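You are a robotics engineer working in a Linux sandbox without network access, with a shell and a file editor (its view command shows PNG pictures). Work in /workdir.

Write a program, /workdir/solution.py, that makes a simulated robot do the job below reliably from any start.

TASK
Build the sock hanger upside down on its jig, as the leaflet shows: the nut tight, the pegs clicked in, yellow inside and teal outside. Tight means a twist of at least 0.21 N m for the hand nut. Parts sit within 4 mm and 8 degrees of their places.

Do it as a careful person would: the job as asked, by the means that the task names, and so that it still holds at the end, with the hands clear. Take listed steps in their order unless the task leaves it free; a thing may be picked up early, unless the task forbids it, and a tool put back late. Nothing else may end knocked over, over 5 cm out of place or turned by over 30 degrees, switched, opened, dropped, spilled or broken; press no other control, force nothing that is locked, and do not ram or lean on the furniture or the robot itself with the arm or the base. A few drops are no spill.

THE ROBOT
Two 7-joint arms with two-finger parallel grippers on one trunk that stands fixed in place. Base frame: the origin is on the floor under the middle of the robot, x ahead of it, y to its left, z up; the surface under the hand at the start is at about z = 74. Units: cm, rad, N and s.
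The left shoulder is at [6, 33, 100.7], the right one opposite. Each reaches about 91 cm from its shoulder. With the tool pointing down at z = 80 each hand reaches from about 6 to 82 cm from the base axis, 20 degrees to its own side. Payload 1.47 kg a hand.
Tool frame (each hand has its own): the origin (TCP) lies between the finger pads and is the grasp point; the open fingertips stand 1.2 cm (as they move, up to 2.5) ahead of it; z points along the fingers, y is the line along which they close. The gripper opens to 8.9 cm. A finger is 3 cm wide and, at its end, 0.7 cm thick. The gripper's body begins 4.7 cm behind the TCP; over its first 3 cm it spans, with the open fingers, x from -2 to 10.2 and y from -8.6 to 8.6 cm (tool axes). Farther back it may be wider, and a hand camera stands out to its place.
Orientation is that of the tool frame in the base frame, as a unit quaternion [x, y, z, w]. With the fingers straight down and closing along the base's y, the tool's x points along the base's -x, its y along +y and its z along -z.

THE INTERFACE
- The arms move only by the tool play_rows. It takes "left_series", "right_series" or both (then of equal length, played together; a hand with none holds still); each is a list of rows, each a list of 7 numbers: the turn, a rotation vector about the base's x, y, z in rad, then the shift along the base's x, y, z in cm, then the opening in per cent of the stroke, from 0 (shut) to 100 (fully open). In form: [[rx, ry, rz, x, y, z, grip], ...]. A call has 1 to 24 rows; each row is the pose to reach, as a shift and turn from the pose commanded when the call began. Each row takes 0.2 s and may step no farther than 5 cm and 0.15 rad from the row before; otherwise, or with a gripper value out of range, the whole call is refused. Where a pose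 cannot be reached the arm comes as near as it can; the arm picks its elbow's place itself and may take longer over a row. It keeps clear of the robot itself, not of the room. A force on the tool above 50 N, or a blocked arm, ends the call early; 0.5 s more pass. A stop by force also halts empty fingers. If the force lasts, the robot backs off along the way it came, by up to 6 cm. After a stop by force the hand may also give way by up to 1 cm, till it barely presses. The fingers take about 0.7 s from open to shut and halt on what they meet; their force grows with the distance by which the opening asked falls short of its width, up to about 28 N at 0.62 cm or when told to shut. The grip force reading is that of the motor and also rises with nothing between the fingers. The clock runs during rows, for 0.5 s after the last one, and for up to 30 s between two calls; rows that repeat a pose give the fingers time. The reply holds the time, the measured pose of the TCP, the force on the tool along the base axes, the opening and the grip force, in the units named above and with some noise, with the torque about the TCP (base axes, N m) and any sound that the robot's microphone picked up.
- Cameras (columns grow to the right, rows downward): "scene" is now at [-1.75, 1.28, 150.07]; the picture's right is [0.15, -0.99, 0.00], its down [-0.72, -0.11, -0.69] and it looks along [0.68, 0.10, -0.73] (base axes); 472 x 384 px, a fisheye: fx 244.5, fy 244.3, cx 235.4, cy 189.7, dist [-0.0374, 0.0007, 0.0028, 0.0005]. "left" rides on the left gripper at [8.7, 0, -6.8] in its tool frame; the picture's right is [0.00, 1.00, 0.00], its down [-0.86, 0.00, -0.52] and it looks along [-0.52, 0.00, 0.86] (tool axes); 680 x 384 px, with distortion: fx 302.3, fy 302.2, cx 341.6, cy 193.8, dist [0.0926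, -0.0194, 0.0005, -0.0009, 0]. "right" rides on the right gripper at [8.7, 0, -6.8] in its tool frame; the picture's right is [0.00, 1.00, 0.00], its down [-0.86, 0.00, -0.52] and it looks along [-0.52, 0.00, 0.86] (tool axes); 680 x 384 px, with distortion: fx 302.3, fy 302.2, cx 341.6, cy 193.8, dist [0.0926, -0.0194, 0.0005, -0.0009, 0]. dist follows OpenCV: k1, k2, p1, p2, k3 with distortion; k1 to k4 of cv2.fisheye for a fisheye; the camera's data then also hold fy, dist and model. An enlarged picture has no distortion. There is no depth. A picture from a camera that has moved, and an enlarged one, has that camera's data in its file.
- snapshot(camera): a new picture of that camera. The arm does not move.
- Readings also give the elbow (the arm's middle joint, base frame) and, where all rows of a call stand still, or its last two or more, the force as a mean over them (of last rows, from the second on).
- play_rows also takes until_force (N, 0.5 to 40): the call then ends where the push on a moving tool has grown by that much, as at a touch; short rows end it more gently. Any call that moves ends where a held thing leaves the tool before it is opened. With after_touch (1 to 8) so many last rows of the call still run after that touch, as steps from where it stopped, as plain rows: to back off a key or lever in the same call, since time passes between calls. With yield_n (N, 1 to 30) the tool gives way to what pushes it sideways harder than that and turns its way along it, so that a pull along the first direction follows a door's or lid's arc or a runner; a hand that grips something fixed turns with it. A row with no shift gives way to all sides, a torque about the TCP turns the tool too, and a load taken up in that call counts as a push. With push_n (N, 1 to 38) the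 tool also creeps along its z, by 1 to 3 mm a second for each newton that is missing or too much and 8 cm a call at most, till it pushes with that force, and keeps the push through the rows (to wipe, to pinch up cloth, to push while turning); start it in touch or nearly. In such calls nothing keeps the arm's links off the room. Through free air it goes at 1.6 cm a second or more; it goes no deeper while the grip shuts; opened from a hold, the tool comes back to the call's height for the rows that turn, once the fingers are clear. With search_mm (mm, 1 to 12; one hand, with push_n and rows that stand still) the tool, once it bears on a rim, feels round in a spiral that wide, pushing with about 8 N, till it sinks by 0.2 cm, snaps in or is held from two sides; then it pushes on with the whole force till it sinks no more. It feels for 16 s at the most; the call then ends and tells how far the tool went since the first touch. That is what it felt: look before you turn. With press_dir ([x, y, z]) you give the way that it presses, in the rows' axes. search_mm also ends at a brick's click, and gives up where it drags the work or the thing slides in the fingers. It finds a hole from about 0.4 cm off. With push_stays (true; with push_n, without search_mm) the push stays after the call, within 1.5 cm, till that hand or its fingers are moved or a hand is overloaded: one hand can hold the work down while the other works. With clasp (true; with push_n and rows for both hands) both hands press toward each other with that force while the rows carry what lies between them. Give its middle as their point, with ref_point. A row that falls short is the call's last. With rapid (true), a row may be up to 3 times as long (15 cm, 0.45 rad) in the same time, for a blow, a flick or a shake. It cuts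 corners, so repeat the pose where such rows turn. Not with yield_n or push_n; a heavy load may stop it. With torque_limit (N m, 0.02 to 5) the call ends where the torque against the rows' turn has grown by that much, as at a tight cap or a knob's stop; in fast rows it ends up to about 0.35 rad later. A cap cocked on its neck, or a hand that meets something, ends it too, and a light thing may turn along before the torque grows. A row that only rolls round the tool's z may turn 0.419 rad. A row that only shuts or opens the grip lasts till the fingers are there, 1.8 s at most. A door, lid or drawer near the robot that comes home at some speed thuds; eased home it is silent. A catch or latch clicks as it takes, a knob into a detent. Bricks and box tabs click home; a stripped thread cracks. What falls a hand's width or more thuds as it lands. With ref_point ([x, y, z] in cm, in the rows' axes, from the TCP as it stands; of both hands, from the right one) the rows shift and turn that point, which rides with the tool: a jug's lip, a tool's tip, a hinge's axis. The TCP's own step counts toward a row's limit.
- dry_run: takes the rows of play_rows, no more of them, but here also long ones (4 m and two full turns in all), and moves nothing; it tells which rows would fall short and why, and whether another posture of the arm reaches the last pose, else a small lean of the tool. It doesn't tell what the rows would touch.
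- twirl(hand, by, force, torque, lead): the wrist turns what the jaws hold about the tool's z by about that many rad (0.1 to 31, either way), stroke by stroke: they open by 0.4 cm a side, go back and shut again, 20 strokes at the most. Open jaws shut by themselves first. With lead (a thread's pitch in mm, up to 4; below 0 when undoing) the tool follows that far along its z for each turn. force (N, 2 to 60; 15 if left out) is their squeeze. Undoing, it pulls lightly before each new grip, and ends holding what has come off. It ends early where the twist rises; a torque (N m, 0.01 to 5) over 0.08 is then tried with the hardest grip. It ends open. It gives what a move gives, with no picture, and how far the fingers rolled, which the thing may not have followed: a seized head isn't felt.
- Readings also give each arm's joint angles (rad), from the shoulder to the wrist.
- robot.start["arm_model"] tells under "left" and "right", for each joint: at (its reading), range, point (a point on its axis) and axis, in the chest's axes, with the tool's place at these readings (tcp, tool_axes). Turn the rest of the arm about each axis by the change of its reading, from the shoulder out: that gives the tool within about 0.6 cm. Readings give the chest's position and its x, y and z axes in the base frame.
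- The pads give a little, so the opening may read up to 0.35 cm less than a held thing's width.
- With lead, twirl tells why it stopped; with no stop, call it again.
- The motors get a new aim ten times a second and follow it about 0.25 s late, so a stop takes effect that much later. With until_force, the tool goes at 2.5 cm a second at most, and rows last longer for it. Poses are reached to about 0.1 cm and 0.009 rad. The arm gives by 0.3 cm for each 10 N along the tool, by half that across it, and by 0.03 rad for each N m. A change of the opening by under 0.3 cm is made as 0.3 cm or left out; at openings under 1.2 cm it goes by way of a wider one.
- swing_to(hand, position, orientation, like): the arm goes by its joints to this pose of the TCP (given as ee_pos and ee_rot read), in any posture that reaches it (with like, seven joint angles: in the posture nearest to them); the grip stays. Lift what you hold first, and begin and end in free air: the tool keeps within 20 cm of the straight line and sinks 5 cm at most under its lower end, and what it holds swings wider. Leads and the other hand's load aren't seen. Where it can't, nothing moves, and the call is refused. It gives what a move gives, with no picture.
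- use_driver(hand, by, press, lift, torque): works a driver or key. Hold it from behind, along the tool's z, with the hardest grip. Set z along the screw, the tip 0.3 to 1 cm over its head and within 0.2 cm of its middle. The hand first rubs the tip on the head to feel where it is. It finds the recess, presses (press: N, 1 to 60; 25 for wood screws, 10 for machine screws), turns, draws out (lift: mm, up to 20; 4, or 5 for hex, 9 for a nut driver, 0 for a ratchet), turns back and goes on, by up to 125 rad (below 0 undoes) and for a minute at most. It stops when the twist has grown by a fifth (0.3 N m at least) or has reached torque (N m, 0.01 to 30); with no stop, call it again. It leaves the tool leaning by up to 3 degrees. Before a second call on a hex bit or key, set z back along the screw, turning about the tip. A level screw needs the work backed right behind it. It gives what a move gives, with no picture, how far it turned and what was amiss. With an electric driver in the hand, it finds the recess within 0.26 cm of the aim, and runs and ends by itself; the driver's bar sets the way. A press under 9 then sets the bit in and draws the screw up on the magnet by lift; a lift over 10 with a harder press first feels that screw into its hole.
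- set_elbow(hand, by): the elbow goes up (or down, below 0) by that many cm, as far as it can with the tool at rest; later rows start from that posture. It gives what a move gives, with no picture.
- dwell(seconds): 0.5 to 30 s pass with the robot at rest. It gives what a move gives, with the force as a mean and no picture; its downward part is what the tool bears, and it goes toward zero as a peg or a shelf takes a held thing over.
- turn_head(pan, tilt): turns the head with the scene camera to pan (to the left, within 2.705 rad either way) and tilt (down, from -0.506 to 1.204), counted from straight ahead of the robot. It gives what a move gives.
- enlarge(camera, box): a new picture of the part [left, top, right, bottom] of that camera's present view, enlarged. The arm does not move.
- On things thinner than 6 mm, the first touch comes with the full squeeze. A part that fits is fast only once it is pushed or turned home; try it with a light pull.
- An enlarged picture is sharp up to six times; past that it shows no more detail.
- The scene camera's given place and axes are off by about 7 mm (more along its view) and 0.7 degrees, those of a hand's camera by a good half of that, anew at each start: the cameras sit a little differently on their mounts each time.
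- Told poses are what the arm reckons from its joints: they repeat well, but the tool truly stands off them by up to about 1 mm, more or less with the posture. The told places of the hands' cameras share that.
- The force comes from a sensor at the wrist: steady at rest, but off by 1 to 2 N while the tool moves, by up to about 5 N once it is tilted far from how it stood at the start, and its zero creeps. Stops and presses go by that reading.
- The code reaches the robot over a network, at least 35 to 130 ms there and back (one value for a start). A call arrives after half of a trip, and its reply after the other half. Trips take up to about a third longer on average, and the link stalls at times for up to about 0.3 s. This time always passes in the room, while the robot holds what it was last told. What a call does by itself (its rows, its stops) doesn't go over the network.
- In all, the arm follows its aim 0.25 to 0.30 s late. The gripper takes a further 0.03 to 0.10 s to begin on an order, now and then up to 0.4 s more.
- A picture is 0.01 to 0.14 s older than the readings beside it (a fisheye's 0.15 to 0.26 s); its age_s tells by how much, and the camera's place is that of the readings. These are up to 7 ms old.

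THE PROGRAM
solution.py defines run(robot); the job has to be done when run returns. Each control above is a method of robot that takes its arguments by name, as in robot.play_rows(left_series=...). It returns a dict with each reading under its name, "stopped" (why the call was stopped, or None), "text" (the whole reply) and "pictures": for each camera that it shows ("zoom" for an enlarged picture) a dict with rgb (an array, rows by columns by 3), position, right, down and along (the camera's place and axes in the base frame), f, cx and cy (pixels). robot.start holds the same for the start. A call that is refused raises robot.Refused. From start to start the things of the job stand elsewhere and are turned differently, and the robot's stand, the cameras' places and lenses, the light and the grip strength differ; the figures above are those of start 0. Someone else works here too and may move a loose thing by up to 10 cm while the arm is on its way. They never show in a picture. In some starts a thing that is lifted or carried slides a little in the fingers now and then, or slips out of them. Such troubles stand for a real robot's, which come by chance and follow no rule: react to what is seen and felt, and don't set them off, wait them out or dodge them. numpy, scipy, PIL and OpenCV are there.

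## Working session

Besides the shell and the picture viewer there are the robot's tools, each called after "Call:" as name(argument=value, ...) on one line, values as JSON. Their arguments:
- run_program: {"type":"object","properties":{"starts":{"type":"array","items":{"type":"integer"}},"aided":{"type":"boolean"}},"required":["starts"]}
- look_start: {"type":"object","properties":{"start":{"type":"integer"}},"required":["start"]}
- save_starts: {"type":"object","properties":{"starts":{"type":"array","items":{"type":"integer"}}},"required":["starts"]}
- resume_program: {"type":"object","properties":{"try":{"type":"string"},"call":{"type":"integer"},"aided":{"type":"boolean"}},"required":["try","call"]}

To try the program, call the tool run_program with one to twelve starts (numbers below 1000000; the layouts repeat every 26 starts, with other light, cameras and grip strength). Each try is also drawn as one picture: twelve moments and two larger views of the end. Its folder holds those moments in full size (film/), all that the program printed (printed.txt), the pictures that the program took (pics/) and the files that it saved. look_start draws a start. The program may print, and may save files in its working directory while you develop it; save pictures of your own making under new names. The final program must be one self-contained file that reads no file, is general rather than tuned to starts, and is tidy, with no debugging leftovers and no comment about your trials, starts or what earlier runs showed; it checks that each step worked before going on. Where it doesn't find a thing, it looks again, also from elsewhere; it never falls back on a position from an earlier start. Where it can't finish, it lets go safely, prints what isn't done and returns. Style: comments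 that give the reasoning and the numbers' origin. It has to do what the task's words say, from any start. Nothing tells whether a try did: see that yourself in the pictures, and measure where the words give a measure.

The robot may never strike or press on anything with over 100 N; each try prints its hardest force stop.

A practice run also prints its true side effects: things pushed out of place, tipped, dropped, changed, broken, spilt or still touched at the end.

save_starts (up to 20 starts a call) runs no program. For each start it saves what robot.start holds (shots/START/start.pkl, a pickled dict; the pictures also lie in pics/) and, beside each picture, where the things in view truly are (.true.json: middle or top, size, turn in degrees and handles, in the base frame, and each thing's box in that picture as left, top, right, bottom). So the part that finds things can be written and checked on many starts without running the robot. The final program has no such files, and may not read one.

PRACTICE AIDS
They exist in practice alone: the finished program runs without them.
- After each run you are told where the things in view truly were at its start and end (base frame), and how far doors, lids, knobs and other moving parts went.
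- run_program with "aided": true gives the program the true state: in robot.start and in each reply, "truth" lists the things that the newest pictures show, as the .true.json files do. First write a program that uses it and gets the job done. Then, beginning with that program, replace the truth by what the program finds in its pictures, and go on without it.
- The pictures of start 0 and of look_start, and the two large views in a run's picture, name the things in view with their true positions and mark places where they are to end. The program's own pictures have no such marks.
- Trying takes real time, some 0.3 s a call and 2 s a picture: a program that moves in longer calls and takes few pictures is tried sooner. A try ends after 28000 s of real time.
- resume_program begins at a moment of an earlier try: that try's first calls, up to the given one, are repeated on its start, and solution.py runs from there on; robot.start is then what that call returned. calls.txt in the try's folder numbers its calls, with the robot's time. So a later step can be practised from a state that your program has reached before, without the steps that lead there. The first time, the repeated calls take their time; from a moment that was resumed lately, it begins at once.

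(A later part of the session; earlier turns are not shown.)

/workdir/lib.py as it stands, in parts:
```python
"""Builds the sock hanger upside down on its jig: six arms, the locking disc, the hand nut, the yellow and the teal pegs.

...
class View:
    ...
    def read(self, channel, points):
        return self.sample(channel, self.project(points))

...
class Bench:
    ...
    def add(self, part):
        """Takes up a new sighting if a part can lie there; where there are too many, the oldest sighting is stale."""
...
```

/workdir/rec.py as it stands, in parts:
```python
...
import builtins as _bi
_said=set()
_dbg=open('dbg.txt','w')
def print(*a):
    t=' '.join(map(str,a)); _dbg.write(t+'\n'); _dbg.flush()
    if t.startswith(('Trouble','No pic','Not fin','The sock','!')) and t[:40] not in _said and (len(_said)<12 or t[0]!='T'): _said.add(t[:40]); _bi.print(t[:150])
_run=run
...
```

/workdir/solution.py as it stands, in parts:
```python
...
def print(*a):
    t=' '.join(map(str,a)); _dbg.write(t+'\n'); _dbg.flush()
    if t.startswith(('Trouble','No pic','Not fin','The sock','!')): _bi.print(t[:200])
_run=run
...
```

```bash
cd /workdir && python3 - <<'E'
s=open('rec.py').read()
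s=s.replace("""    if t.startswith(('Trouble','No pic','Not fin','The sock','!')): _bi.print(t[:200])""","""    if t.startswith(('Trouble','No pic','Not fin','The sock','!')) and t[:40] not in _said and (len(_said)<12 or t[0]!='T'): _said.add(t[:40]); _bi.print(t[:150])""").replace("_dbg=open(","_said=set()\n_dbg=open(")
open('rec.py','w').write(s)
E
for s in 137 139 140 141 146 147; do echo "== $s"; awk '/! drop (yellow|teal)/{f=1;n=0} f&&/^(!|@|pick|drag|Trouble|No pic| down)/{ if(n++<11) print substr($0,1,135)}' runs/033_start$s/dbg.txt | grep -v '^@.*XXX' | sed 's/yellow peg/Y/; s/teal peg/T/; s/lean /l/; s/open /o/; s/cost /c/'; done
```

```text
== 137
! drop Y 5 call 343 [ -0. -15.  93.] [([-0.2, -19.5, 76.2], -87.0, 90)]
Trouble: left the tool
@ 345 Y cpu 26
pick Y right [ 46.88 -26.9   78.35] -75.8 l0.15 o2.9 c0.2 seat 5 t 637.4
 down 0.73 [-1.1 -0.5 -0.4] None
@ 366 Y cpu 27
pick Y right [ 47.98 -31.23  78.35] -75.8 l0.00 o2.9 c0.0 seat 1 t 668.5
 down 0.58 [-0.6  0.1 -0.2] None
@ 391 Y cpu 28
pick Y right [ 53.13 -34.55  78.35] -76.1 l0.00 o2.9 c0.0 seat 2 t 706.8
 down 0.55 [-0.9 -0.1 -1.3] None
! drop T 3 call 579 [  0. -26.  99.] []
Trouble: left the tool
@ 595 T cpu 45
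pick T right [ 57.19 -33.51  78.35] -76.6 l0.00 o2.9 c0.0 seat 2 t 1053.1
 down 0.65 [-0.7  0.  -0.9] None
@ 618 T cpu 46
pick T right [ 59.27 -23.69  78.35] -77.4 l0.00 o2.9 c0.6 seat 3 t 1088.0
Trouble: the T was not taken: the fingers closed to 1.8 cm
@ 641 T cpu 48
pick T right [ 59.04 -23.7   78.35] -76.4 l0.15 o2.9 c0.9 seat 3 t 1123.0
Trouble: the T was not taken: the fingers closed to 1.8 cm
== 139
! drop Y 3 call 482 [ -5. -21.  91.] [([-6.4, -24.6, 76.2], -55.0, 90)]
Trouble: left the tool
@ 486 Y cpu 57
pick Y left [44.93 22.11 78.35] -108.5 l0.15 o2.9 c0.9 seat 5 t 830.9
 down 0.76 [-0.1 -0.3  0.7] None
@ 511 Y cpu 59
pick Y left [40.97 23.45 78.35] -108.5 l0.15 o2.9 c1.5 seat 3 t 868.5
 down 0.82 [-0.1 -0.5  0.6] None
@ 532 Y cpu 60
pick Y right [39.77 14.34 76.1 ] -55.3 l0.45 o5.6 c11.7 seat None t 913.7
Trouble: a pose is out of reach
! drop T 2 call 795 [ -0. -14.  96.] [([1.5, -23.0, 76.2], -154.0, 90)]
Trouble: left the tool
@ 802 T cpu 75
pick T left [49.99 10.95 78.35] -108.9 l0.00 o2.9 c0.0 seat 4 t 1343.2
 down 0.61 [-0.6 -0.4  0.8] None
@ 820 T cpu 76
pick T left [47.38 16.41 75.95] -153.7 l0.45 o4.2 c10.5 seat 0 t 1367.5
 down 0.34 [ 1.4 -1.6  2.2] None
Trouble: the socket is not where it should be
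 down -0.15 [ 0.8 -2.1 -0.9] None
@ 870 T cpu 79
== 140
! drop Y 3 call 294 [ -1. -17.  92.] [([0.3, -15.7, 75.4], 58.0, 108)]
Trouble: left the tool
@ 298 Y cpu 26
pick Y right [ 37.42 -22.38  78.35] -114.6 l0.00 o2.9 c0.0 seat 5 t 517.8
 down 0.68 [ 0.1  0.  -1. ] None
@ 317 Y cpu 27
pick Y right [ 33.61 -20.63  78.35] -114.7 l0.00 o2.9 c0.0 seat 0 t 547.0
 down 0.72 [ 0.   0.3 -0.1] None
@ 338 Y cpu 28
Trouble: no Y can be reached
@ 352 T cpu 60
! drop T 6 call 361 [ -1. -20. 103.] []
Trouble: left the tool
@ 363 T cpu 62
pick T right [ 48.82 -17.61  78.35] -114.6 l0.15 o2.9 c0.2 seat 0 t 639.9
 down 0.69 [0.6 0.7 0.5] None
@ 386 T cpu 63
pick T right [ 43.07 -20.06  78.35] -114.5 l0.00 o2.9 c0.0 seat 1 t 675.2
 down 0.75 [-0.2  0.2 -0.7] None
@ 410 T cpu 64
pick T right [ 46.88 -21.79  78.35] -114.5 l0.00 o2.9 c0.0 seat 5 t 711.9
 down 0.60 [-0.2 -0.2 -0.2] None
== 141
! drop Y 1 call 417 [ 0. -8. 96.] [([2.6, -9.4, 82.5], 94.0, 95)]
Trouble: left the tool
@ 419 Y cpu 36
drag Y right [ 53.8 -10.   82.4] [ 1.3 -2.2  0. ] l0.00
drag Y right [ 54.1 -10.9  82.4] [ 1.3 -2.2  0. ] l0.00
pick Y right [ 54.41 -11.32  82.45] 88.4 l0.15 o2.2 c1.1 seat None t 791.5
 down 0.01 [ 0.9 -0.1  0.8] None
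@ 451 Y cpu 70
pick Y right [ 61.09 -27.01  74.77] 89.6 l0.60 o2.9 c0.9 seat 4 t 812.3
 down 0.61 [ 1.2  0.2 -0.7] None
@ 472 T cpu 71
! drop T 6 call 481 [  5. -12. 103.] []
Trouble: left the tool
@ 485 T cpu 73
pick T right [ 51.11 -23.67  78.35] -86.7 l0.30 o2.9 c0.4 seat 0 t 863.5
 down 0.72 [0.4 0.  0.8] None
@ 513 T cpu 74
pick T right [ 46.58 -19.38  78.35] -86.6 l0.00 o2.9 c0.0 seat 1 t 908.0
 down 0.76 [ 0.8 -0.2  0.7] None
@ 534 T cpu 75
pick T right [ 46.86 -23.83  78.35] -86.6 l0.00 o2.9 c0.0 seat 5 t 941.3
 down 0.58 [0.3 0.  0.8] None
== 146
! drop Y 3 call 321 [  3. -12.  94.] [([6.9, -12.5, 74.6], -132.0, 90)]
Trouble: left the tool
@ 326 Y cpu 19
pick Y right [ 40.29 -35.03  78.35] -103.8 l0.00 o2.9 c0.0 seat 5 t 542.5
 down 0.64 [0.2 0.2 0.4] None
@ 354 Y cpu 20
pick Y right [ 36.17 -34.1   78.35] -103.7 l0.00 o2.9 c0.0 seat 1 t 598.3
 down 0.73 [ 0.5  0.2 -1.1] None
@ 377 Y cpu 21
drag Y right [ 58.  -18.6  74.6] [ 4.  -6.9  0. ] l1.00
pick Y right [ 61.46 -24.59  74.6 ] -131.1 l0.75 o3.7 c10.3 seat 0 t 659.4
! drop T 2 call 510 [ -2. -14.  96.] []
Trouble: left the tool
@ 518 T cpu 34
pick T right [ 48.33 -37.05  78.35] -104.4 l0.00 o2.9 c0.0 seat 4 t 846.4
 down 0.56 [ 0.1 -0.5  0. ] None
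@ 539 T cpu 35
drag T right [ 47.8 -19.6  74.6] [ 6.9 -4.   0. ] l1.00
pick T left [ 56.75 -31.28  74.6 ] 61.6 l1.05 o4.2 c11.4 seat 1 t 912.1
 down 0.73 [-0.3 -0.2  0.1] None
@ 582 T cpu 40
drag T right [ 47.8 -19.7  74.6] [ 6.9 -4.   0. ] l1.00
== 147
! drop Y 3 call 382 [ -8. -19.  91.] []
Trouble: left the tool
@ 395 Y cpu 35
pick Y right [ 36.78 -15.12  78.35] -95.9 l0.00 o2.9 c0.0 seat 2 t 656.2
 down 0.67 [0.1 0.3 0.3] None
@ 415 Y cpu 36
pick Y right [41.88 -6.6  78.35] -95.9 l0.15 o2.9 c0.2 seat 3 t 685.3
 down 0.56 [ 0.6  0.5 -0.3] None
@ 433 Y cpu 37
pick Y right [ 39.76 -13.27  76.1 ] 36.8 l0.90 o2.9 c7.3 seat 4 t 842.7
Trouble: the Y was not taken: the fingers closed to 0.0 cm
```

```bash
cd /workdir; ls; wc -l src/*.py; cat src/i_job.py
```

```text
__pycache__
base.py
build.sh
c2.py
c3.py
c4.py
c5.py
cal1.py
dev.py
ed.py
evb.py
ex1.py
ex2.py
ex3.py
ex4.py
ex5.py
ex6.py
ex7.py
exlib.py
feas.py
fg.py
geo.py
lay.py
lay2.py
lib.py
mock.py
mont.py
my
p.sh
pics
rec.py
res.sh
runs
shots
solution.py
src
start0
sum.py
sw.py
t.py
t2.py
t3.py
tools_show.py
top.py
tr.py
why.py
   142 src/a_head.py
   197 src/b_view.py
   313 src/c_hand.py
   122 src/d_parts.py
    71 src/e_jig.py
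   262 src/f_spot.py
   229 src/g_bench.py
   303 src/h_plan.py
   571 src/i_job.py
  2210 total


# ---------------------------------------------------------------- the job
TIGHT, TIGHT_ENOUGH = 0.29, 0.25                     # N m; 0.21 is asked for, and the reading scatters by about 0.02
THREAD_PITCH, NUT_RUN = 0.2, 37.7                    # the nut runs down 1.2 cm of thread, six turns
CLICK_LIMIT = 46                                     # N; push fits take up to 45, and at 50 the arm stops and backs off
TRIES, TROUBLES = 60, 12                             # parts taken and troubles met before the job is given up
# Where to look for parts, from the jig's middle: on both sides, behind it, before it, and farther out.
LOOKOUTS = [(3, 28), (3, -28), (20, 0), (-17, 0), (21, 27), (21, -27), (-10, 44), (-10, -44), (12, 48), (12, -48), (36, 34), (36, -34), (0, 0)]
LOOKOUTS += [tuple(far * ray[:2]) for far, count in ((19, 8), (9, 3), (36, 10)) for ray in spokes(count) if far * ray[0] > -22]      # once more, from elsewhere


class Job:
    def __init__(self, robot):
        self.robot = robot
        self.hands = [Hand(robot, 'right'), Hand(robot, 'left')]
        self.bench = None
        self.shunned = []                            # tool poses at which a grasp has failed

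    def other(self, hand):
        return next(other for other in self.hands if other is not hand)

    # ---- getting about
    def park(self, hand, solids=()):
        """Takes a hand out to its own side, above everything, clear of the other hand and of the head's view."""
        if hand.parked:
            return
        pose = hand.pose_at([33, hand.sign * 1.0, 105, 0, 0, np.clip(hand.standing()[5], 1.2, 5.0)])
        try:
            hand.travel(pose, [*(self.bench.solids() if self.bench else []), *solids])
        except Trouble:
            if distance(hand.pose, pose) > 12:       # an ill posture falls short even here, and is mended by the swing
                raise
        hand.parked = True
        if hand.flipped or abs(hand.joints[2]) > 0.7 or not near(hand.pose, pose, 1, 0.1):
            hand.unwind(pose)

    def go(self, hand, pose):
        self.park(self.other(hand))
        if hand.flipped or hand.wound_up and not hand.kind:
            self.park(hand)
        hand.parked = False
        hand.travel(pose, self.bench.solids())

    def reaches(self, hand, pose):
        """Goes to a pose for which others could stand in, and tells whether that worked."""
        try:
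            self.go(hand, pose)
        except Trouble as trouble:
            print('No picture from there:', trouble)
            return False
        return True

    def look_at(self, points, far=34):
        """A picture of these points, with what it shows taken in; None if no hand gets there."""
        hand, pose = vantage(self.bench, self.hands, points, far)
        if hand is None:
            return None
        hand.opening = 3.0
        if not self.reaches(hand, pose):
            return None
        view = hand.look()
        self.bench.scan(view)
        return view

    def look_round(self, point):
        return self.look_at(np.r_[point[:2], TABLE] + np.vstack([radius * spokes(8) for radius in (3, 7, 11)]))

    def search(self, found):
        """Follows the traces of what is missing, and looks at one stretch of the table after another, till found() holds."""
        bench, visited = self.bench, []
        lookouts = [bench.jig[:2, 3] + offset for offset in LOOKOUTS]
        while not found() and lookouts:
            point = bench.traces.pop()[:2] if bench.traces else lookouts.pop(0)
            if all(np.linalg.norm(point - other) > 3 for other in visited):
                visited.append(point)
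                bench.upset |= len(visited) > 12     # what has not shown up by now does not lie as it did
                self.look_round(point)
        return bool(found())

    def inspect(self):
        """Looks over the hanger from above, and closer where that leaves a doubt; frees the seats that plainly have no part."""
        bench = self.bench
        doubts = [(kind, k) for kind in (PEGS.values() if bench.filled[DISC] else [BAR]) for k in sorted(bench.filled[kind])]
        points, far = carry(bench.jig, 14 * spokes(12)), 40
        for _ in range(5):
            view = self.look_at(points, far)
            if view:
                bench.follow_hub(view)
                doubts = [doubt for doubt in doubts if not bench.confirm(view, *doubt)]
            print(' inspect', view is not None, [(kind.name, k) for kind, k in doubts], round(np.degrees(heading(bench.hub)), 1), np.degrees(bench.swing).round(1))  # DEBUG
            if not doubts:
                return
            doubts = doubts[1:] + doubts[:1]
            points, far = carry(bench.seat(*doubts[0]), doubts[0][0].face), 26

    # ---- the first look
    def survey(self):
        for hand in self.hands:
            self.park(hand)
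        self.bench = bench = Bench(*self.spot_jig())
        views = []
        for hand in self.hands:
            views += [self.measure_jig(hand), self.look_round(bench.jig[:2, 3] + [3, 28 * hand.sign])]
        leaflet, shares = fit([view.behind([carry(bench.jig, barrel(JIG_RADIUS + 0.5, -JIG_THICK, 0, 48))]) for view in views if view],
                              leaflet_edges, bench.leaflet, [1.0, 1.0, 0, 0, 0, 0.04], (2.0, 0.8, 0.3))
        print('leaflet', (inverse(bench.leaflet) @ leaflet)[:2, 3].round(2), leaflet[:2, 3].round(1), round(np.degrees(heading(leaflet)), 1), shares.round(2))  # DEBUG
        if shares.max() > 0.5:
            bench.leaflet = leaflet
        if not self.search(lambda: not bench.rack_lost):
            raise Trouble('the rack of pegs is nowhere to be seen')

    def spot_jig(self):
        """The hub and the leaflet as the head's camera sees them, with the head turned elsewhere if need be."""
        for aim in (None, (0.0, 0.8), (0.45, 0.8), (-0.45, 0.8), (0.0, 1.05), (0.0, 0.6)):
            if aim:
                self.robot.turn_head(pan=aim[0], tilt=aim[1])
            view = View(self.robot.snapshot(camera='scene')['pictures']['scene'])
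            centre = spot_hub(view)
            leaflet = None if centre is None else spot_leaflet(view, centre)
            if leaflet is not None:
                return centre, leaflet
        raise Trouble('the jig and the leaflet are nowhere to be seen')

    def measure_jig(self, hand):
        """Looks down on the hub, with the bright plate behind the fingers: for this hand's camera, the jig's place and the pins."""
        bench = self.bench
        reach, bearing, z = hand.coordinates(bench.jig)[:3]
        hand.opening = STROKE
        for spin in sorted((1.0, 2.0, 3.1, 4.2, 5.2), key=lambda spin: abs(spin - hand.standing()[5])):
            poses = [hand.pose_at([reach, bearing, z, lean * np.sin(bearing), -lean * np.cos(bearing), spin]) @ shift(z=-back)
                     for lean in (0, 0.15, 0.3, 0.45, 0.6) for back in (11, 15)]
            free = [pose for pose in poses if hand.slack(pose) > 1 and hand.room(pose[None], STROKE, bench.solids())[0] > 3]
            view = hand.calibrate() if free and self.reaches(hand, free[0]) else None
            if view is None:
                continue
            jig, shares = fit([view], rims, bench.jig, [2, 2, 0.15, 0, 0, 0], (2.0, 0.8, 0.3, 0.12))
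            print('jig', hand.side, jig[:3, 3].round(2), shares.round(2))  # DEBUG
            if shares.min() > 0.4:
                hand.correct_height(view, jig[2, 3] - JIG_TOP)
                centre = np.r_[jig[:2, 3], JIG_TOP]
                bench.leaflet = shift(*centre - bench.jig[:3, 3]) @ bench.leaflet        # the head's camera errs alike for both
                bench.jig = shift(*centre)
                bench.hub = bench.jig @ turn(z=hub_heading(view, centre))
                print('heading', round(np.degrees(heading(bench.hub)), 1), (inverse(CAMERA_MOUNT) @ hand.mount)[:3, 3].round(2))  # DEBUG
                return view
        raise Trouble(f'the {hand.side} hand gets no clear view of the hub')

    # ---- taking a part
    def plan(self, kind):
        """Parts on the jig go first, since they are in the way. Where no grasp fits, a closer look may show room, or a drag make it."""
        bench = self.bench
        for attempt in range(6):
            if not self.search(lambda: bench.supply(kind)):
                raise Stuck(f'no {kind.name} is to be seen')
            parts = [part for part in bench.supply(kind) if part.middle[2] > JIG_TOP and attempt < 4] or bench.supply(kind)
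            plan = plan_next(bench, self.hands, parts, self.shunned)
            if plan:
                return plan
            part = parts[attempt // 2 % len(parts)]
            way = self.drag(part) if attempt and part in bench.loose else 0
            self.look_at(carry(part.pose, kind.face) + way, 22)
        raise Stuck(f'no {kind.name} can be reached')

    def drag(self, part):
        """Draws a part into the open with the shut fingertips, whose pads grip better than the table; gives the way."""
        plan = plan_drag(self.bench, self.hands, part)
        if plan is None:
            return 0
        hand, tool, way = plan
        print('drag', part.kind.name, hand.side, part.middle.round(1), way.round(1), 'lean %.2f' % np.arccos(-tool[2, 2].clip(-1, 1)))  # DEBUG
        hand.opening = 0
        self.go(hand, tool @ shift(z=-APPROACH))
        hand.move(tool @ shift(z=-1.5), step=1.0)
        hand.feel(tool, 2, step=0.4) or hand.feel(shift(z=-0.7) @ tool, 2, step=0.25)
        hand.move(shift(*way) @ hand.pose, step=0.5, push_n=2.5, press_dir=[0, 0, -1])
        hand.move(shift(z=3) @ hand.pose)
        self.bench.take(part)
        self.bench.traces.append(part.middle + way)
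        return way

    def approach(self, kind):
        """Brings a hand to just before a part and gives the plan; the last look is from there, since a part may be moved."""
        bench, looked = self.bench, None
        for looks in itertools.count():
            plan = self.plan(kind)
            hand, ready = plan.hand, plan.grasp.tool @ shift(z=-APPROACH)
            if hand is looked and near(hand.pose, ready, 1.6, 0.2) and not hand.parked:
                return plan
            hand.opening = plan.grasp.opening
            self.go(hand, ready)
            if looks == 5:
                return plan                          # the views disagree, so the fingers have to tell
            bench.scan(hand.look())
            looked = hand
            if all(np.linalg.norm(other.middle - plan.part.middle) > 2 for other in bench.supply(kind)):
                bench.traces.append(plan.part.middle)

    def pick(self, kind):
        """Takes a part of this kind; gives the hand, and where the part is to go."""
        bench, plan = self.bench, self.approach(kind)
        hand, part, grasp = plan[:3]
        ready = grasp.tool @ shift(z=-APPROACH)
        print('pick', kind.name, hand.side, part.middle.round(2), round(np.degrees(heading(part.pose)), 1), 'lean %.2f open %.1f cost %.1f' % (np.arccos(-grasp.tool[2, 2].clip(-1, 1)), grasp.opening, grasp.cost), 'seat', plan.target.seat, 't', hand.reply['t'])  # DEBUG
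        self.shunned.append(grasp.tool)
        if abs(hand.opening - grasp.opening) > 0.05 or not near(hand.pose, ready, 0.25, 0.03):
            hand.opening = grasp.opening
            hand.move(ready, step=1.0)
        fault = self.seize(hand, plan)
        if fault:
            if hand.holds(grasp.width):
                hand.feel(grasp.tool, 5)
            hand.take_up(None)
            hand.grip(grasp.opening)
            hand.move(ready, rest=1)
            bench.scan(hand.look())
            bench.traces.append(part.middle)
            raise Trouble(f'the {kind.name} was not taken: {fault}')
        self.shunned.pop()
        bench.take(part)
        return hand, plan.target

    @staticmethod
    def seize(hand, plan):
        """Goes down on the part, closes the fingers and draws it out; gives what went wrong, if anything."""
        grasp = plan.grasp
        if hand.feel(grasp.tool, 6):
            if distance(hand.pose, grasp.tool) > 0.35:
                return 'the fingers met something on their way'
            hand.move(shift(z=0.2) @ hand.pose)      # a fingertip has grazed the table
        hand.grip(0)
        if not hand.holds(grasp.width):
            return f'the fingers closed to {hand.width:.1f} cm'
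        hand.take_up(plan.part.kind, grasp.held, grasp.width)
        for pose in plan.way_out:
            if hand.move(pose, step=0.6, until_force=8):
                return 'it is caught' if hand.holds(grasp.width) else 'it slipped out of the fingers'
        return None

    # ---- putting it on
    def put(self, hand, target):
        """Brings what the hand holds over its place, aims by the camera, and sets it there."""
        bench, kind = self.bench, hand.kind
        for _ in range(5):
            if target is None:
                raise Trouble(f'there is no place for the {kind.name} as it lies in the fingers')
            if not near(hand.pose, shift(z=HOVER[kind]) @ target.pose @ inverse(hand.held), 2.5, 0.25):
                self.go(hand, shift(z=HOVER[kind] + 3) @ target.pose @ inverse(hand.held))
            stopped = hand.move(shift(z=HOVER[kind]) @ target.pose @ inverse(hand.held), step=0.75, rest=1, until_force=8)
            if not hand.holds(hand.span):
                raise Trouble(f'the {kind.name} slipped out of the fingers')
            if stopped:
                raise Trouble(f'the {kind.name} met something over its place')
            view = hand.look()
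            self.measure_hold(hand, view)
            view = view.behind(kind.at(view.tool @ hand.held))
            if target.seat is not None:
                spin = inverse(bench.seat(kind, target.seat)) @ target.pose
                hand.correct_height(view, bench.follow_hub(view))
                target = target._replace(pose=bench.seat(kind, target.seat) @ spin)
            if plan_put(bench, hand, kind, hand.held, [target]) is None:
                goals = seats(bench, kind, hand.shoulder)
                target = plan_put(bench, hand, kind, hand.held, goals + rests(bench, kind), leads_on(bench, self.hands, kind, TIERS[0], lambda part: goals))
                continue
            place = self.aim_at_socket(view, kind, target) if kind in PEGS.values() and target.seat is not None else target.pose
            goal = place @ inverse(hand.held)
            print(' aim', (shift(z=HOVER[kind]) @ goal - hand.pose)[:3, 3].round(2), turn_between(hand.pose, goal).round(3), 'hub', bench.hub[:2, 3].round(2), round(np.degrees(heading(bench.hub)), 1), 'sag %.2f' % hand.sag)  # DEBUG
< truncated lines 325-352 >
...tool) @ pose, hand.span)

    def aim_at_socket(self, view, kind, target):
        """The peg's place by the socket's own ring and its bar's edges; a bar has a degree of play between the ribs."""
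        bar, ring = self.bench.seat(BAR, target.seat), RINGS[kind.tint]
        view = view.behind(self.bench.hanger_pieces(DISC, NUT, *PEGS.values()))

        def edges(view, pose):
            outline = BAR.outline(view, pose)
            return [ring, outline.only(abs(outline.points[:, 0] - SOCKET[kind.tint]) < 3)]

        pose, shares = fit([view], edges, bar, [0.2, 0.3, 0, 0, 0, 0.01], (0.4, 0.2, 0.1), bar @ shift(SOCKET[kind.tint]))
        print(' socket', (inverse(target.pose) @ pose @ inverse(bar) @ target.pose)[:3, 3].round(2), shares.round(2))  # DEBUG
        if shares.max() < 0.4 and view.shows(carry(bar, ring.points)).mean() > 0.5:
            raise Trouble('the socket is not where it should be')
        return pose @ inverse(bar) @ target.pose if shares.max() > 0.4 else target.pose

    def set_down(self, hand, goal, target):
        """Lowers the held part till the tool is at the goal; tells whether it got there."""
        kind, seated = hand.kind, target.seat is not None
        # How far over its place the part can first touch: a bar the pin's top, the disc and the nut the stud's, a peg the hole's rim.
        free = {BAR: PIN_HEIGHT * seated, DISC: (STUD_HEIGHT - BAR_HEIGHT) * seated,
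                NUT: (STUD_HEIGHT - BAR_HEIGHT - DISC_HEIGHT) * seated}.get(kind, PEG_PLUG * (target.pose[2, 2] > 0.9))
        hand.move(shift(z=max(free, 0.7) + 0.5) @ goal, step=1.0)
        zero, hand.clicked = hand.force, False
        hand.feel(shift(z=-0.15 if free else -0.6) @ goal, 3, step=0.25)

        def above():
            return hand.pose[2, 3] - goal[2, 3]

        print(' down %.2f' % above(), hand.force, hand.reply.get('heard'))  # DEBUG
        if not hand.holds(hand.span) or above() > max(free, 0.7) + 0.4:
            return False
        if seated and kind in PEGS.values():
            return self.click_in(hand, goal, zero)
        if seated and kind is NUT:
            return above() < free - 0.2              # it sinks 0.4 cm over the stud's tip before the thread takes it
        if above() > 0.25 and free:
            hand.play([hand.pose] * 2, push_n=6, search_mm=4, press_dir=[0, 0, -1])
            print(' search %.2f' % above(), hand.reply.get(f'the {hand.side} tool went since the first touch'), (hand.reply['stopped'] or '')[28:90])  # DEBUG
        return (above() < 0.25 or not free) and hand.holds(hand.span)

    def click_in(self, hand, goal, zero):
        """Presses a peg that touches its socket home; if it does not click, it is left free of the socket.

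        Under a firm push the plug sinks 0.2 to 0.4 cm before the catch holds it up, and on the socket's rim it does not
        sink at all; only a plug that has entered gets the full push.
        """
        aside = np.zeros(2)

        def above():
            return hand.pose[2, 3] - goal[2, 3]

        entered = max(above() - 0.12, 0.47)

        def push_to(force):
            """Arm and pads give by 0.3 to 0.5 cm for 10 N and creep sideways; each step aims anew, and yields to a side load."""
            clicked = hand.clicked
            for _ in range(10):
                load = hand.force - zero
                if abs(force - load[2]) < 2.5 or hand.clicked != clicked or above() < -1.2 and force > load[2]:
                    break
                aside[:] = np.clip(aside + 0.012 * load[:2], -0.25, 0.25)
                depth = np.clip((0.05 if force < 30 else 0.032) * (force - load[2]), -1.0, 0.7 if load[2] < 5 else 0.45)
                hand.play([shift(*aside, above() - depth * part) @ goal for part in (0.5, 1, 1, 1)])
                print('  push %.2f' % above(), (hand.force - zero).round(1), (hand.pose - goal)[:2, 3].round(2), hand.reply.get('heard') or '', hand.reply['stopped'] or '')  # DEBUG

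        for searched in (False, True):
            if searched:
                hand.play([hand.pose] * 2, push_n=10, search_mm=3, press_dir=[0, 0, -1])
                print(' search %.2f' % above(), hand.force, hand.reply.get(f'the {hand.side} tool went since the first touch'), (hand.reply['stopped'] or '')[28:90])  # DEBUG
                aside[:] = (hand.pose - goal)[:2, 3] / 2
            for force in (19, CLICK_LIMIT):
                if not hand.clicked and (force < CLICK_LIMIT or above() < entered):
                    push_to(force)
            push_to(3)
            if hand.clicked:
                return True
        # A plug that sticks in the socket would lift the whole hanger out of the jig, so the way up is felt.
        push_to(0)
        if hand.feel(shift(*aside, PEG_PLUG + 0.7) @ goal, 2, step=0.25):
            hand.feel(shift(*aside, 0) @ goal, 3, step=0.25)
            self.release(hand)
            raise DeadEnd('a peg sticks in its socket without a click')
        return False

    def release(self, hand):
        if not hand.opening:
            hand.grip(release_opening(hand.pose, hand.span))
        hand.take_up(None)
        if tips_over(hand.pose):
            hand.move(hand.pose @ shift(z=-3), step=1.0)
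        hand.move(shift(z=6) @ hand.pose, step=1.5, rest=1)

    def place(self, hand, target):
        """Puts what the hand holds on its seat, or on a resting place, and checks that it is there."""
        bench, kind = self.bench, hand.kind
        target = self.put(hand, target)
        if kind is NUT and target.seat is not None:
            self.screw_on(hand)
        self.release(hand)
        view = hand.look()
        if target.seat is None:
            bench.lay(Part(kind, target.pose))
            bench.traces.append(target.pose[:3, 3])
            bench.scan(view)
            return
        bench.filled[kind].add(target.seat)
        hand.correct_height(view, bench.follow_hub(view))
        print(' after', looks_like(view, kind, bench.seat(kind, target.seat)), bench.hub[:2, 3].round(2), round(np.degrees(heading(bench.hub)), 1), 'sag %.2f' % hand.sag, 'swing', np.degrees(bench.swing).round(1))  # DEBUG
        if not looks_like(view, kind, bench.seat(kind, target.seat)):
            view = self.look_at(carry(bench.seat(kind, target.seat), kind.face), 26)
            if view:
                bench.follow_hub(view)
                bench.confirm(view, kind, target.seat)
        if target.seat not in bench.filled[kind]:
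            raise Trouble(f'the {kind.name} did not stay on')

    def tidy(self):
        """After a trouble: lays down a part that is still held, to be taken anew, and notes where one was lost."""
        bench = self.bench
        for hand in self.hands:
            for _ in range(3):
                if hand.kind and hand.holds(hand.span):
                    with contextlib.suppress(Trouble):
                        hand.feel(shift(z=3) @ hand.pose, 5)
                        targets = rests(bench, hand.kind) + clearings(bench, hand.kind, hand.pose @ hand.held)
                        self.place(hand, plan_put(bench, hand, hand.kind, hand.held, targets))
            if hand.kind:
                bench.traces.append((hand.pose @ hand.held)[:3, 3])
                with contextlib.suppress(Trouble):
                    if hand.holds(hand.span):        # no place would do, so it goes down on whatever is beneath
                        hand.feel(shift(z=TABLE - hand.pose[2, 3]) @ hand.pose, 3)
                        self.release(hand)
                hand.take_up(None)

    # ---- the nut
    def steady(self, hand):
        """The hub would spin with the nut, so this hand holds the end of a bar, leaning out of the turning hand's way."""
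        bench, centre = self.bench, self.bench.jig[:3, 3]
        turning = [Drum(centre, 12, JIG_TOP + 10.3, JIG_TOP + 45), Drum(centre, 7.5, JIG_TOP + 3.3, JIG_TOP + 10.3)]
        ways = []
        for bar in bench.fitted(BAR):
            grasp = grasps(bar, 2.6)
            slack = np.minimum(hand.slack(grasp.tool), hand.slack(grasp.tool @ shift(z=-APPROACH)))
            side = unit(bar.middle - centre) @ unit(hand.shoulder - self.other(hand).shoulder)
            ways += [(grasp.cost[k] - 2 * side, bar, grasp.tool[k]) for k in np.flatnonzero((slack > 2) & (abs(grasp.opening - 2.9) < 0.01))]
        for _, bar, tool in sorted(ways, key=lambda way: way[0]):
            path = tool @ shifts(np.linspace(-APPROACH, 0, 3)[:, None] * UP)
            if hand.room(path, 2.9, bench.solids(but=bar)).min() > 0 and hand.room(path, 2.9, turning).min() > 0.5:
                hand.opening, hand.parked = 2.9, False
                hand.travel(path[0], bench.solids() + turning)
                blocked = hand.feel(tool, 5)
                if not blocked:
                    hand.grip(0)
                if blocked or not hand.holds(BAR_WIDTH):
                    hand.grip(2.9)
                    hand.move(path[0])
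                    raise Trouble('the hanger could not be held')
                return path[0], turning
        raise Trouble('no bar can be held')

    def screw_on(self, hand):
        """Screws the nut tight while the other hand holds the hanger."""
        other = self.other(hand)
        back, turning = self.steady(other)
        try:
            self.tighten(hand)
        finally:
            other.grip(2.9)
            other.move(back)
            self.park(other, turning)

    def tighten(self, hand):
        """Runs the nut down stroke by stroke, following the thread, and tightens it by the wrist's torque reading."""
        axis = shift(*(hand.pose @ hand.held)[:2, 3], hand.pose[2, 3])
        first, last = 5.4, 0.9                       # the spins between which the last joint turns freely

        def roll(to, step, lead, **options):
            """Rolls the tool to a spin, going down by lead for each turn; gives how far it turned."""
            start = hand.posture(hand.pose)[1]
            angles = np.linspace(0, start - to, int(np.ceil(abs(start - to) / step)) + 1)[1:]
            hand.play([hand.pose @ shift(z=lead * angle / (2 * np.pi)) @ turn(z=angle) for angle in angles], **options)
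            angle = start - hand.posture(hand.pose)[1]
            axis[2, 3] -= lead * angle / (2 * np.pi)
            return angle

        def regrip(spin):
            """Takes the nut anew at this spin, upright over the stud; gives the torque's zero."""
            hand.grip(NUT_WIDTH + 1.0)
            roll(spin, 0.39, 0)
            hand.move(axis @ turn(z=heading(hand.pose @ FINGERS_DOWN)) @ FINGERS_DOWN)
            zero = hand.twist
            hand.grip(0)
            if not hand.holds(NUT_WIDTH - 0.1):
                raise Trouble('the nut is not on the stud')
            return zero

        def twist_to(torque):
            """The seated nut takes about 1.5 N m for each rad, but the pads may roll over a lobe before they bite again.

            Gives the highest twist; gives up if the nut turns on without that rise.
            """
            zero, peak = regrip(first), 0.0
            for step in range(40):
                hand.play([hand.pose @ turn(z=np.clip((torque + 0.02 - peak) / 1.5, 0.035, 0.08))] * 3)
                peak = max(peak, hand.twist - zero)
                print(' twist', hand.twist - zero, zero, round(hand.posture(hand.pose)[1], 3), hand.reply.get('heard'))  # DEBUG
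                if peak >= torque or step > 4 and peak < 0.06:
                    break
            return peak

        turned = 0.0
        for _ in range(20):
            # A stop takes effect 0.3 s late, so the last turns are slow.
            regrip(first)
            turned += roll(last, 0.39 if turned < NUT_RUN - 11 else 0.14, THREAD_PITCH, torque_limit=0.08)
            print(' stroke %.1f z %.2f' % (turned, hand.pose[2, 3]), hand.force, hand.reply[hand.side + '_ft_torque'], hand.width, round(hand.joints[6], 2), (hand.reply['stopped'] or '')[28:70])  # DEBUG
            seated = turned > NUT_RUN - 8
            twist = twist_to(TIGHT if seated else 0.15) if hand.reply['stopped'] else 0.0
            if seated and twist >= TIGHT_ENOUGH:
                hand.grip(NUT_WIDTH + 1.2)
                return
            if not seated and twist >= 0.15:
                break
        # It binds before it is down, or never comes down: it goes off again, to be set on anew.
        turned = min(turned, NUT_RUN) + 2 * np.pi
        while turned > 0:
            regrip(last)
            turned += min(roll(first, 0.39, THREAD_PITCH * (turned > 2 * np.pi)), -1.0)
        if hand.feel(shift(z=HOVER[NUT]) @ hand.pose, 2):
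            self.release(hand)
            raise DeadEnd('the nut is stuck on the stud')
        raise Trouble('the nut did not run down the thread')

    # ---- the whole
    def assemble(self):
        """Fits part after part in the leaflet's order; a part may go by a resting place, and a few tries may fail."""
        bench, order, troubles = self.bench, list(NEEDED), 0
        for _ in range(TRIES):
            kind = next((kind for kind in order if bench.lacking(kind)), None)
            if kind is None:
                return
            try:
                self.place(*self.pick(kind))
                if not bench.lacking(kind) and NEEDED[kind] > 1:
                    self.inspect()
            except Trouble as trouble:
                troubles, bench.upset = troubles + 1, True
                if isinstance(trouble, Stuck) and kind is PEGS['yellow'] is not order[-1]:
                    order[-2:] = order[:-3:-1]       # the teal pegs in the rack may be what hides it or is in the way
                elif isinstance(trouble, DeadEnd) or troubles > TROUBLES:
                    raise
                print('Trouble:', trouble)
                self.tidy()
                self.inspect()
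                if not isinstance(trouble, Stuck):
                    self.search(lambda: len(bench.supply(kind)) >= bench.lacking(kind))
        raise DeadEnd('it took too many tries')

    def build(self):
        try:
            self.survey()
            self.assemble()
            print('The sock hanger is built.')
        except Exception as trouble:                 # whatever it is, the hands still have to let go and draw back
            print(__import__('traceback').format_exc()[-900:])  # DEBUG
            self.tidy()
            lacking = {kind.name: self.bench.lacking(kind) if self.bench else count for kind, count in NEEDED.items()}
            print(f'Not finished: {trouble}. Still to be fitted:', ', '.join(f'{count} x {name}' for name, count in lacking.items() if count))
        for hand in self.hands:
            with contextlib.suppress(Trouble):
                self.park(hand)


def run(robot):
    Job(robot).build()
```

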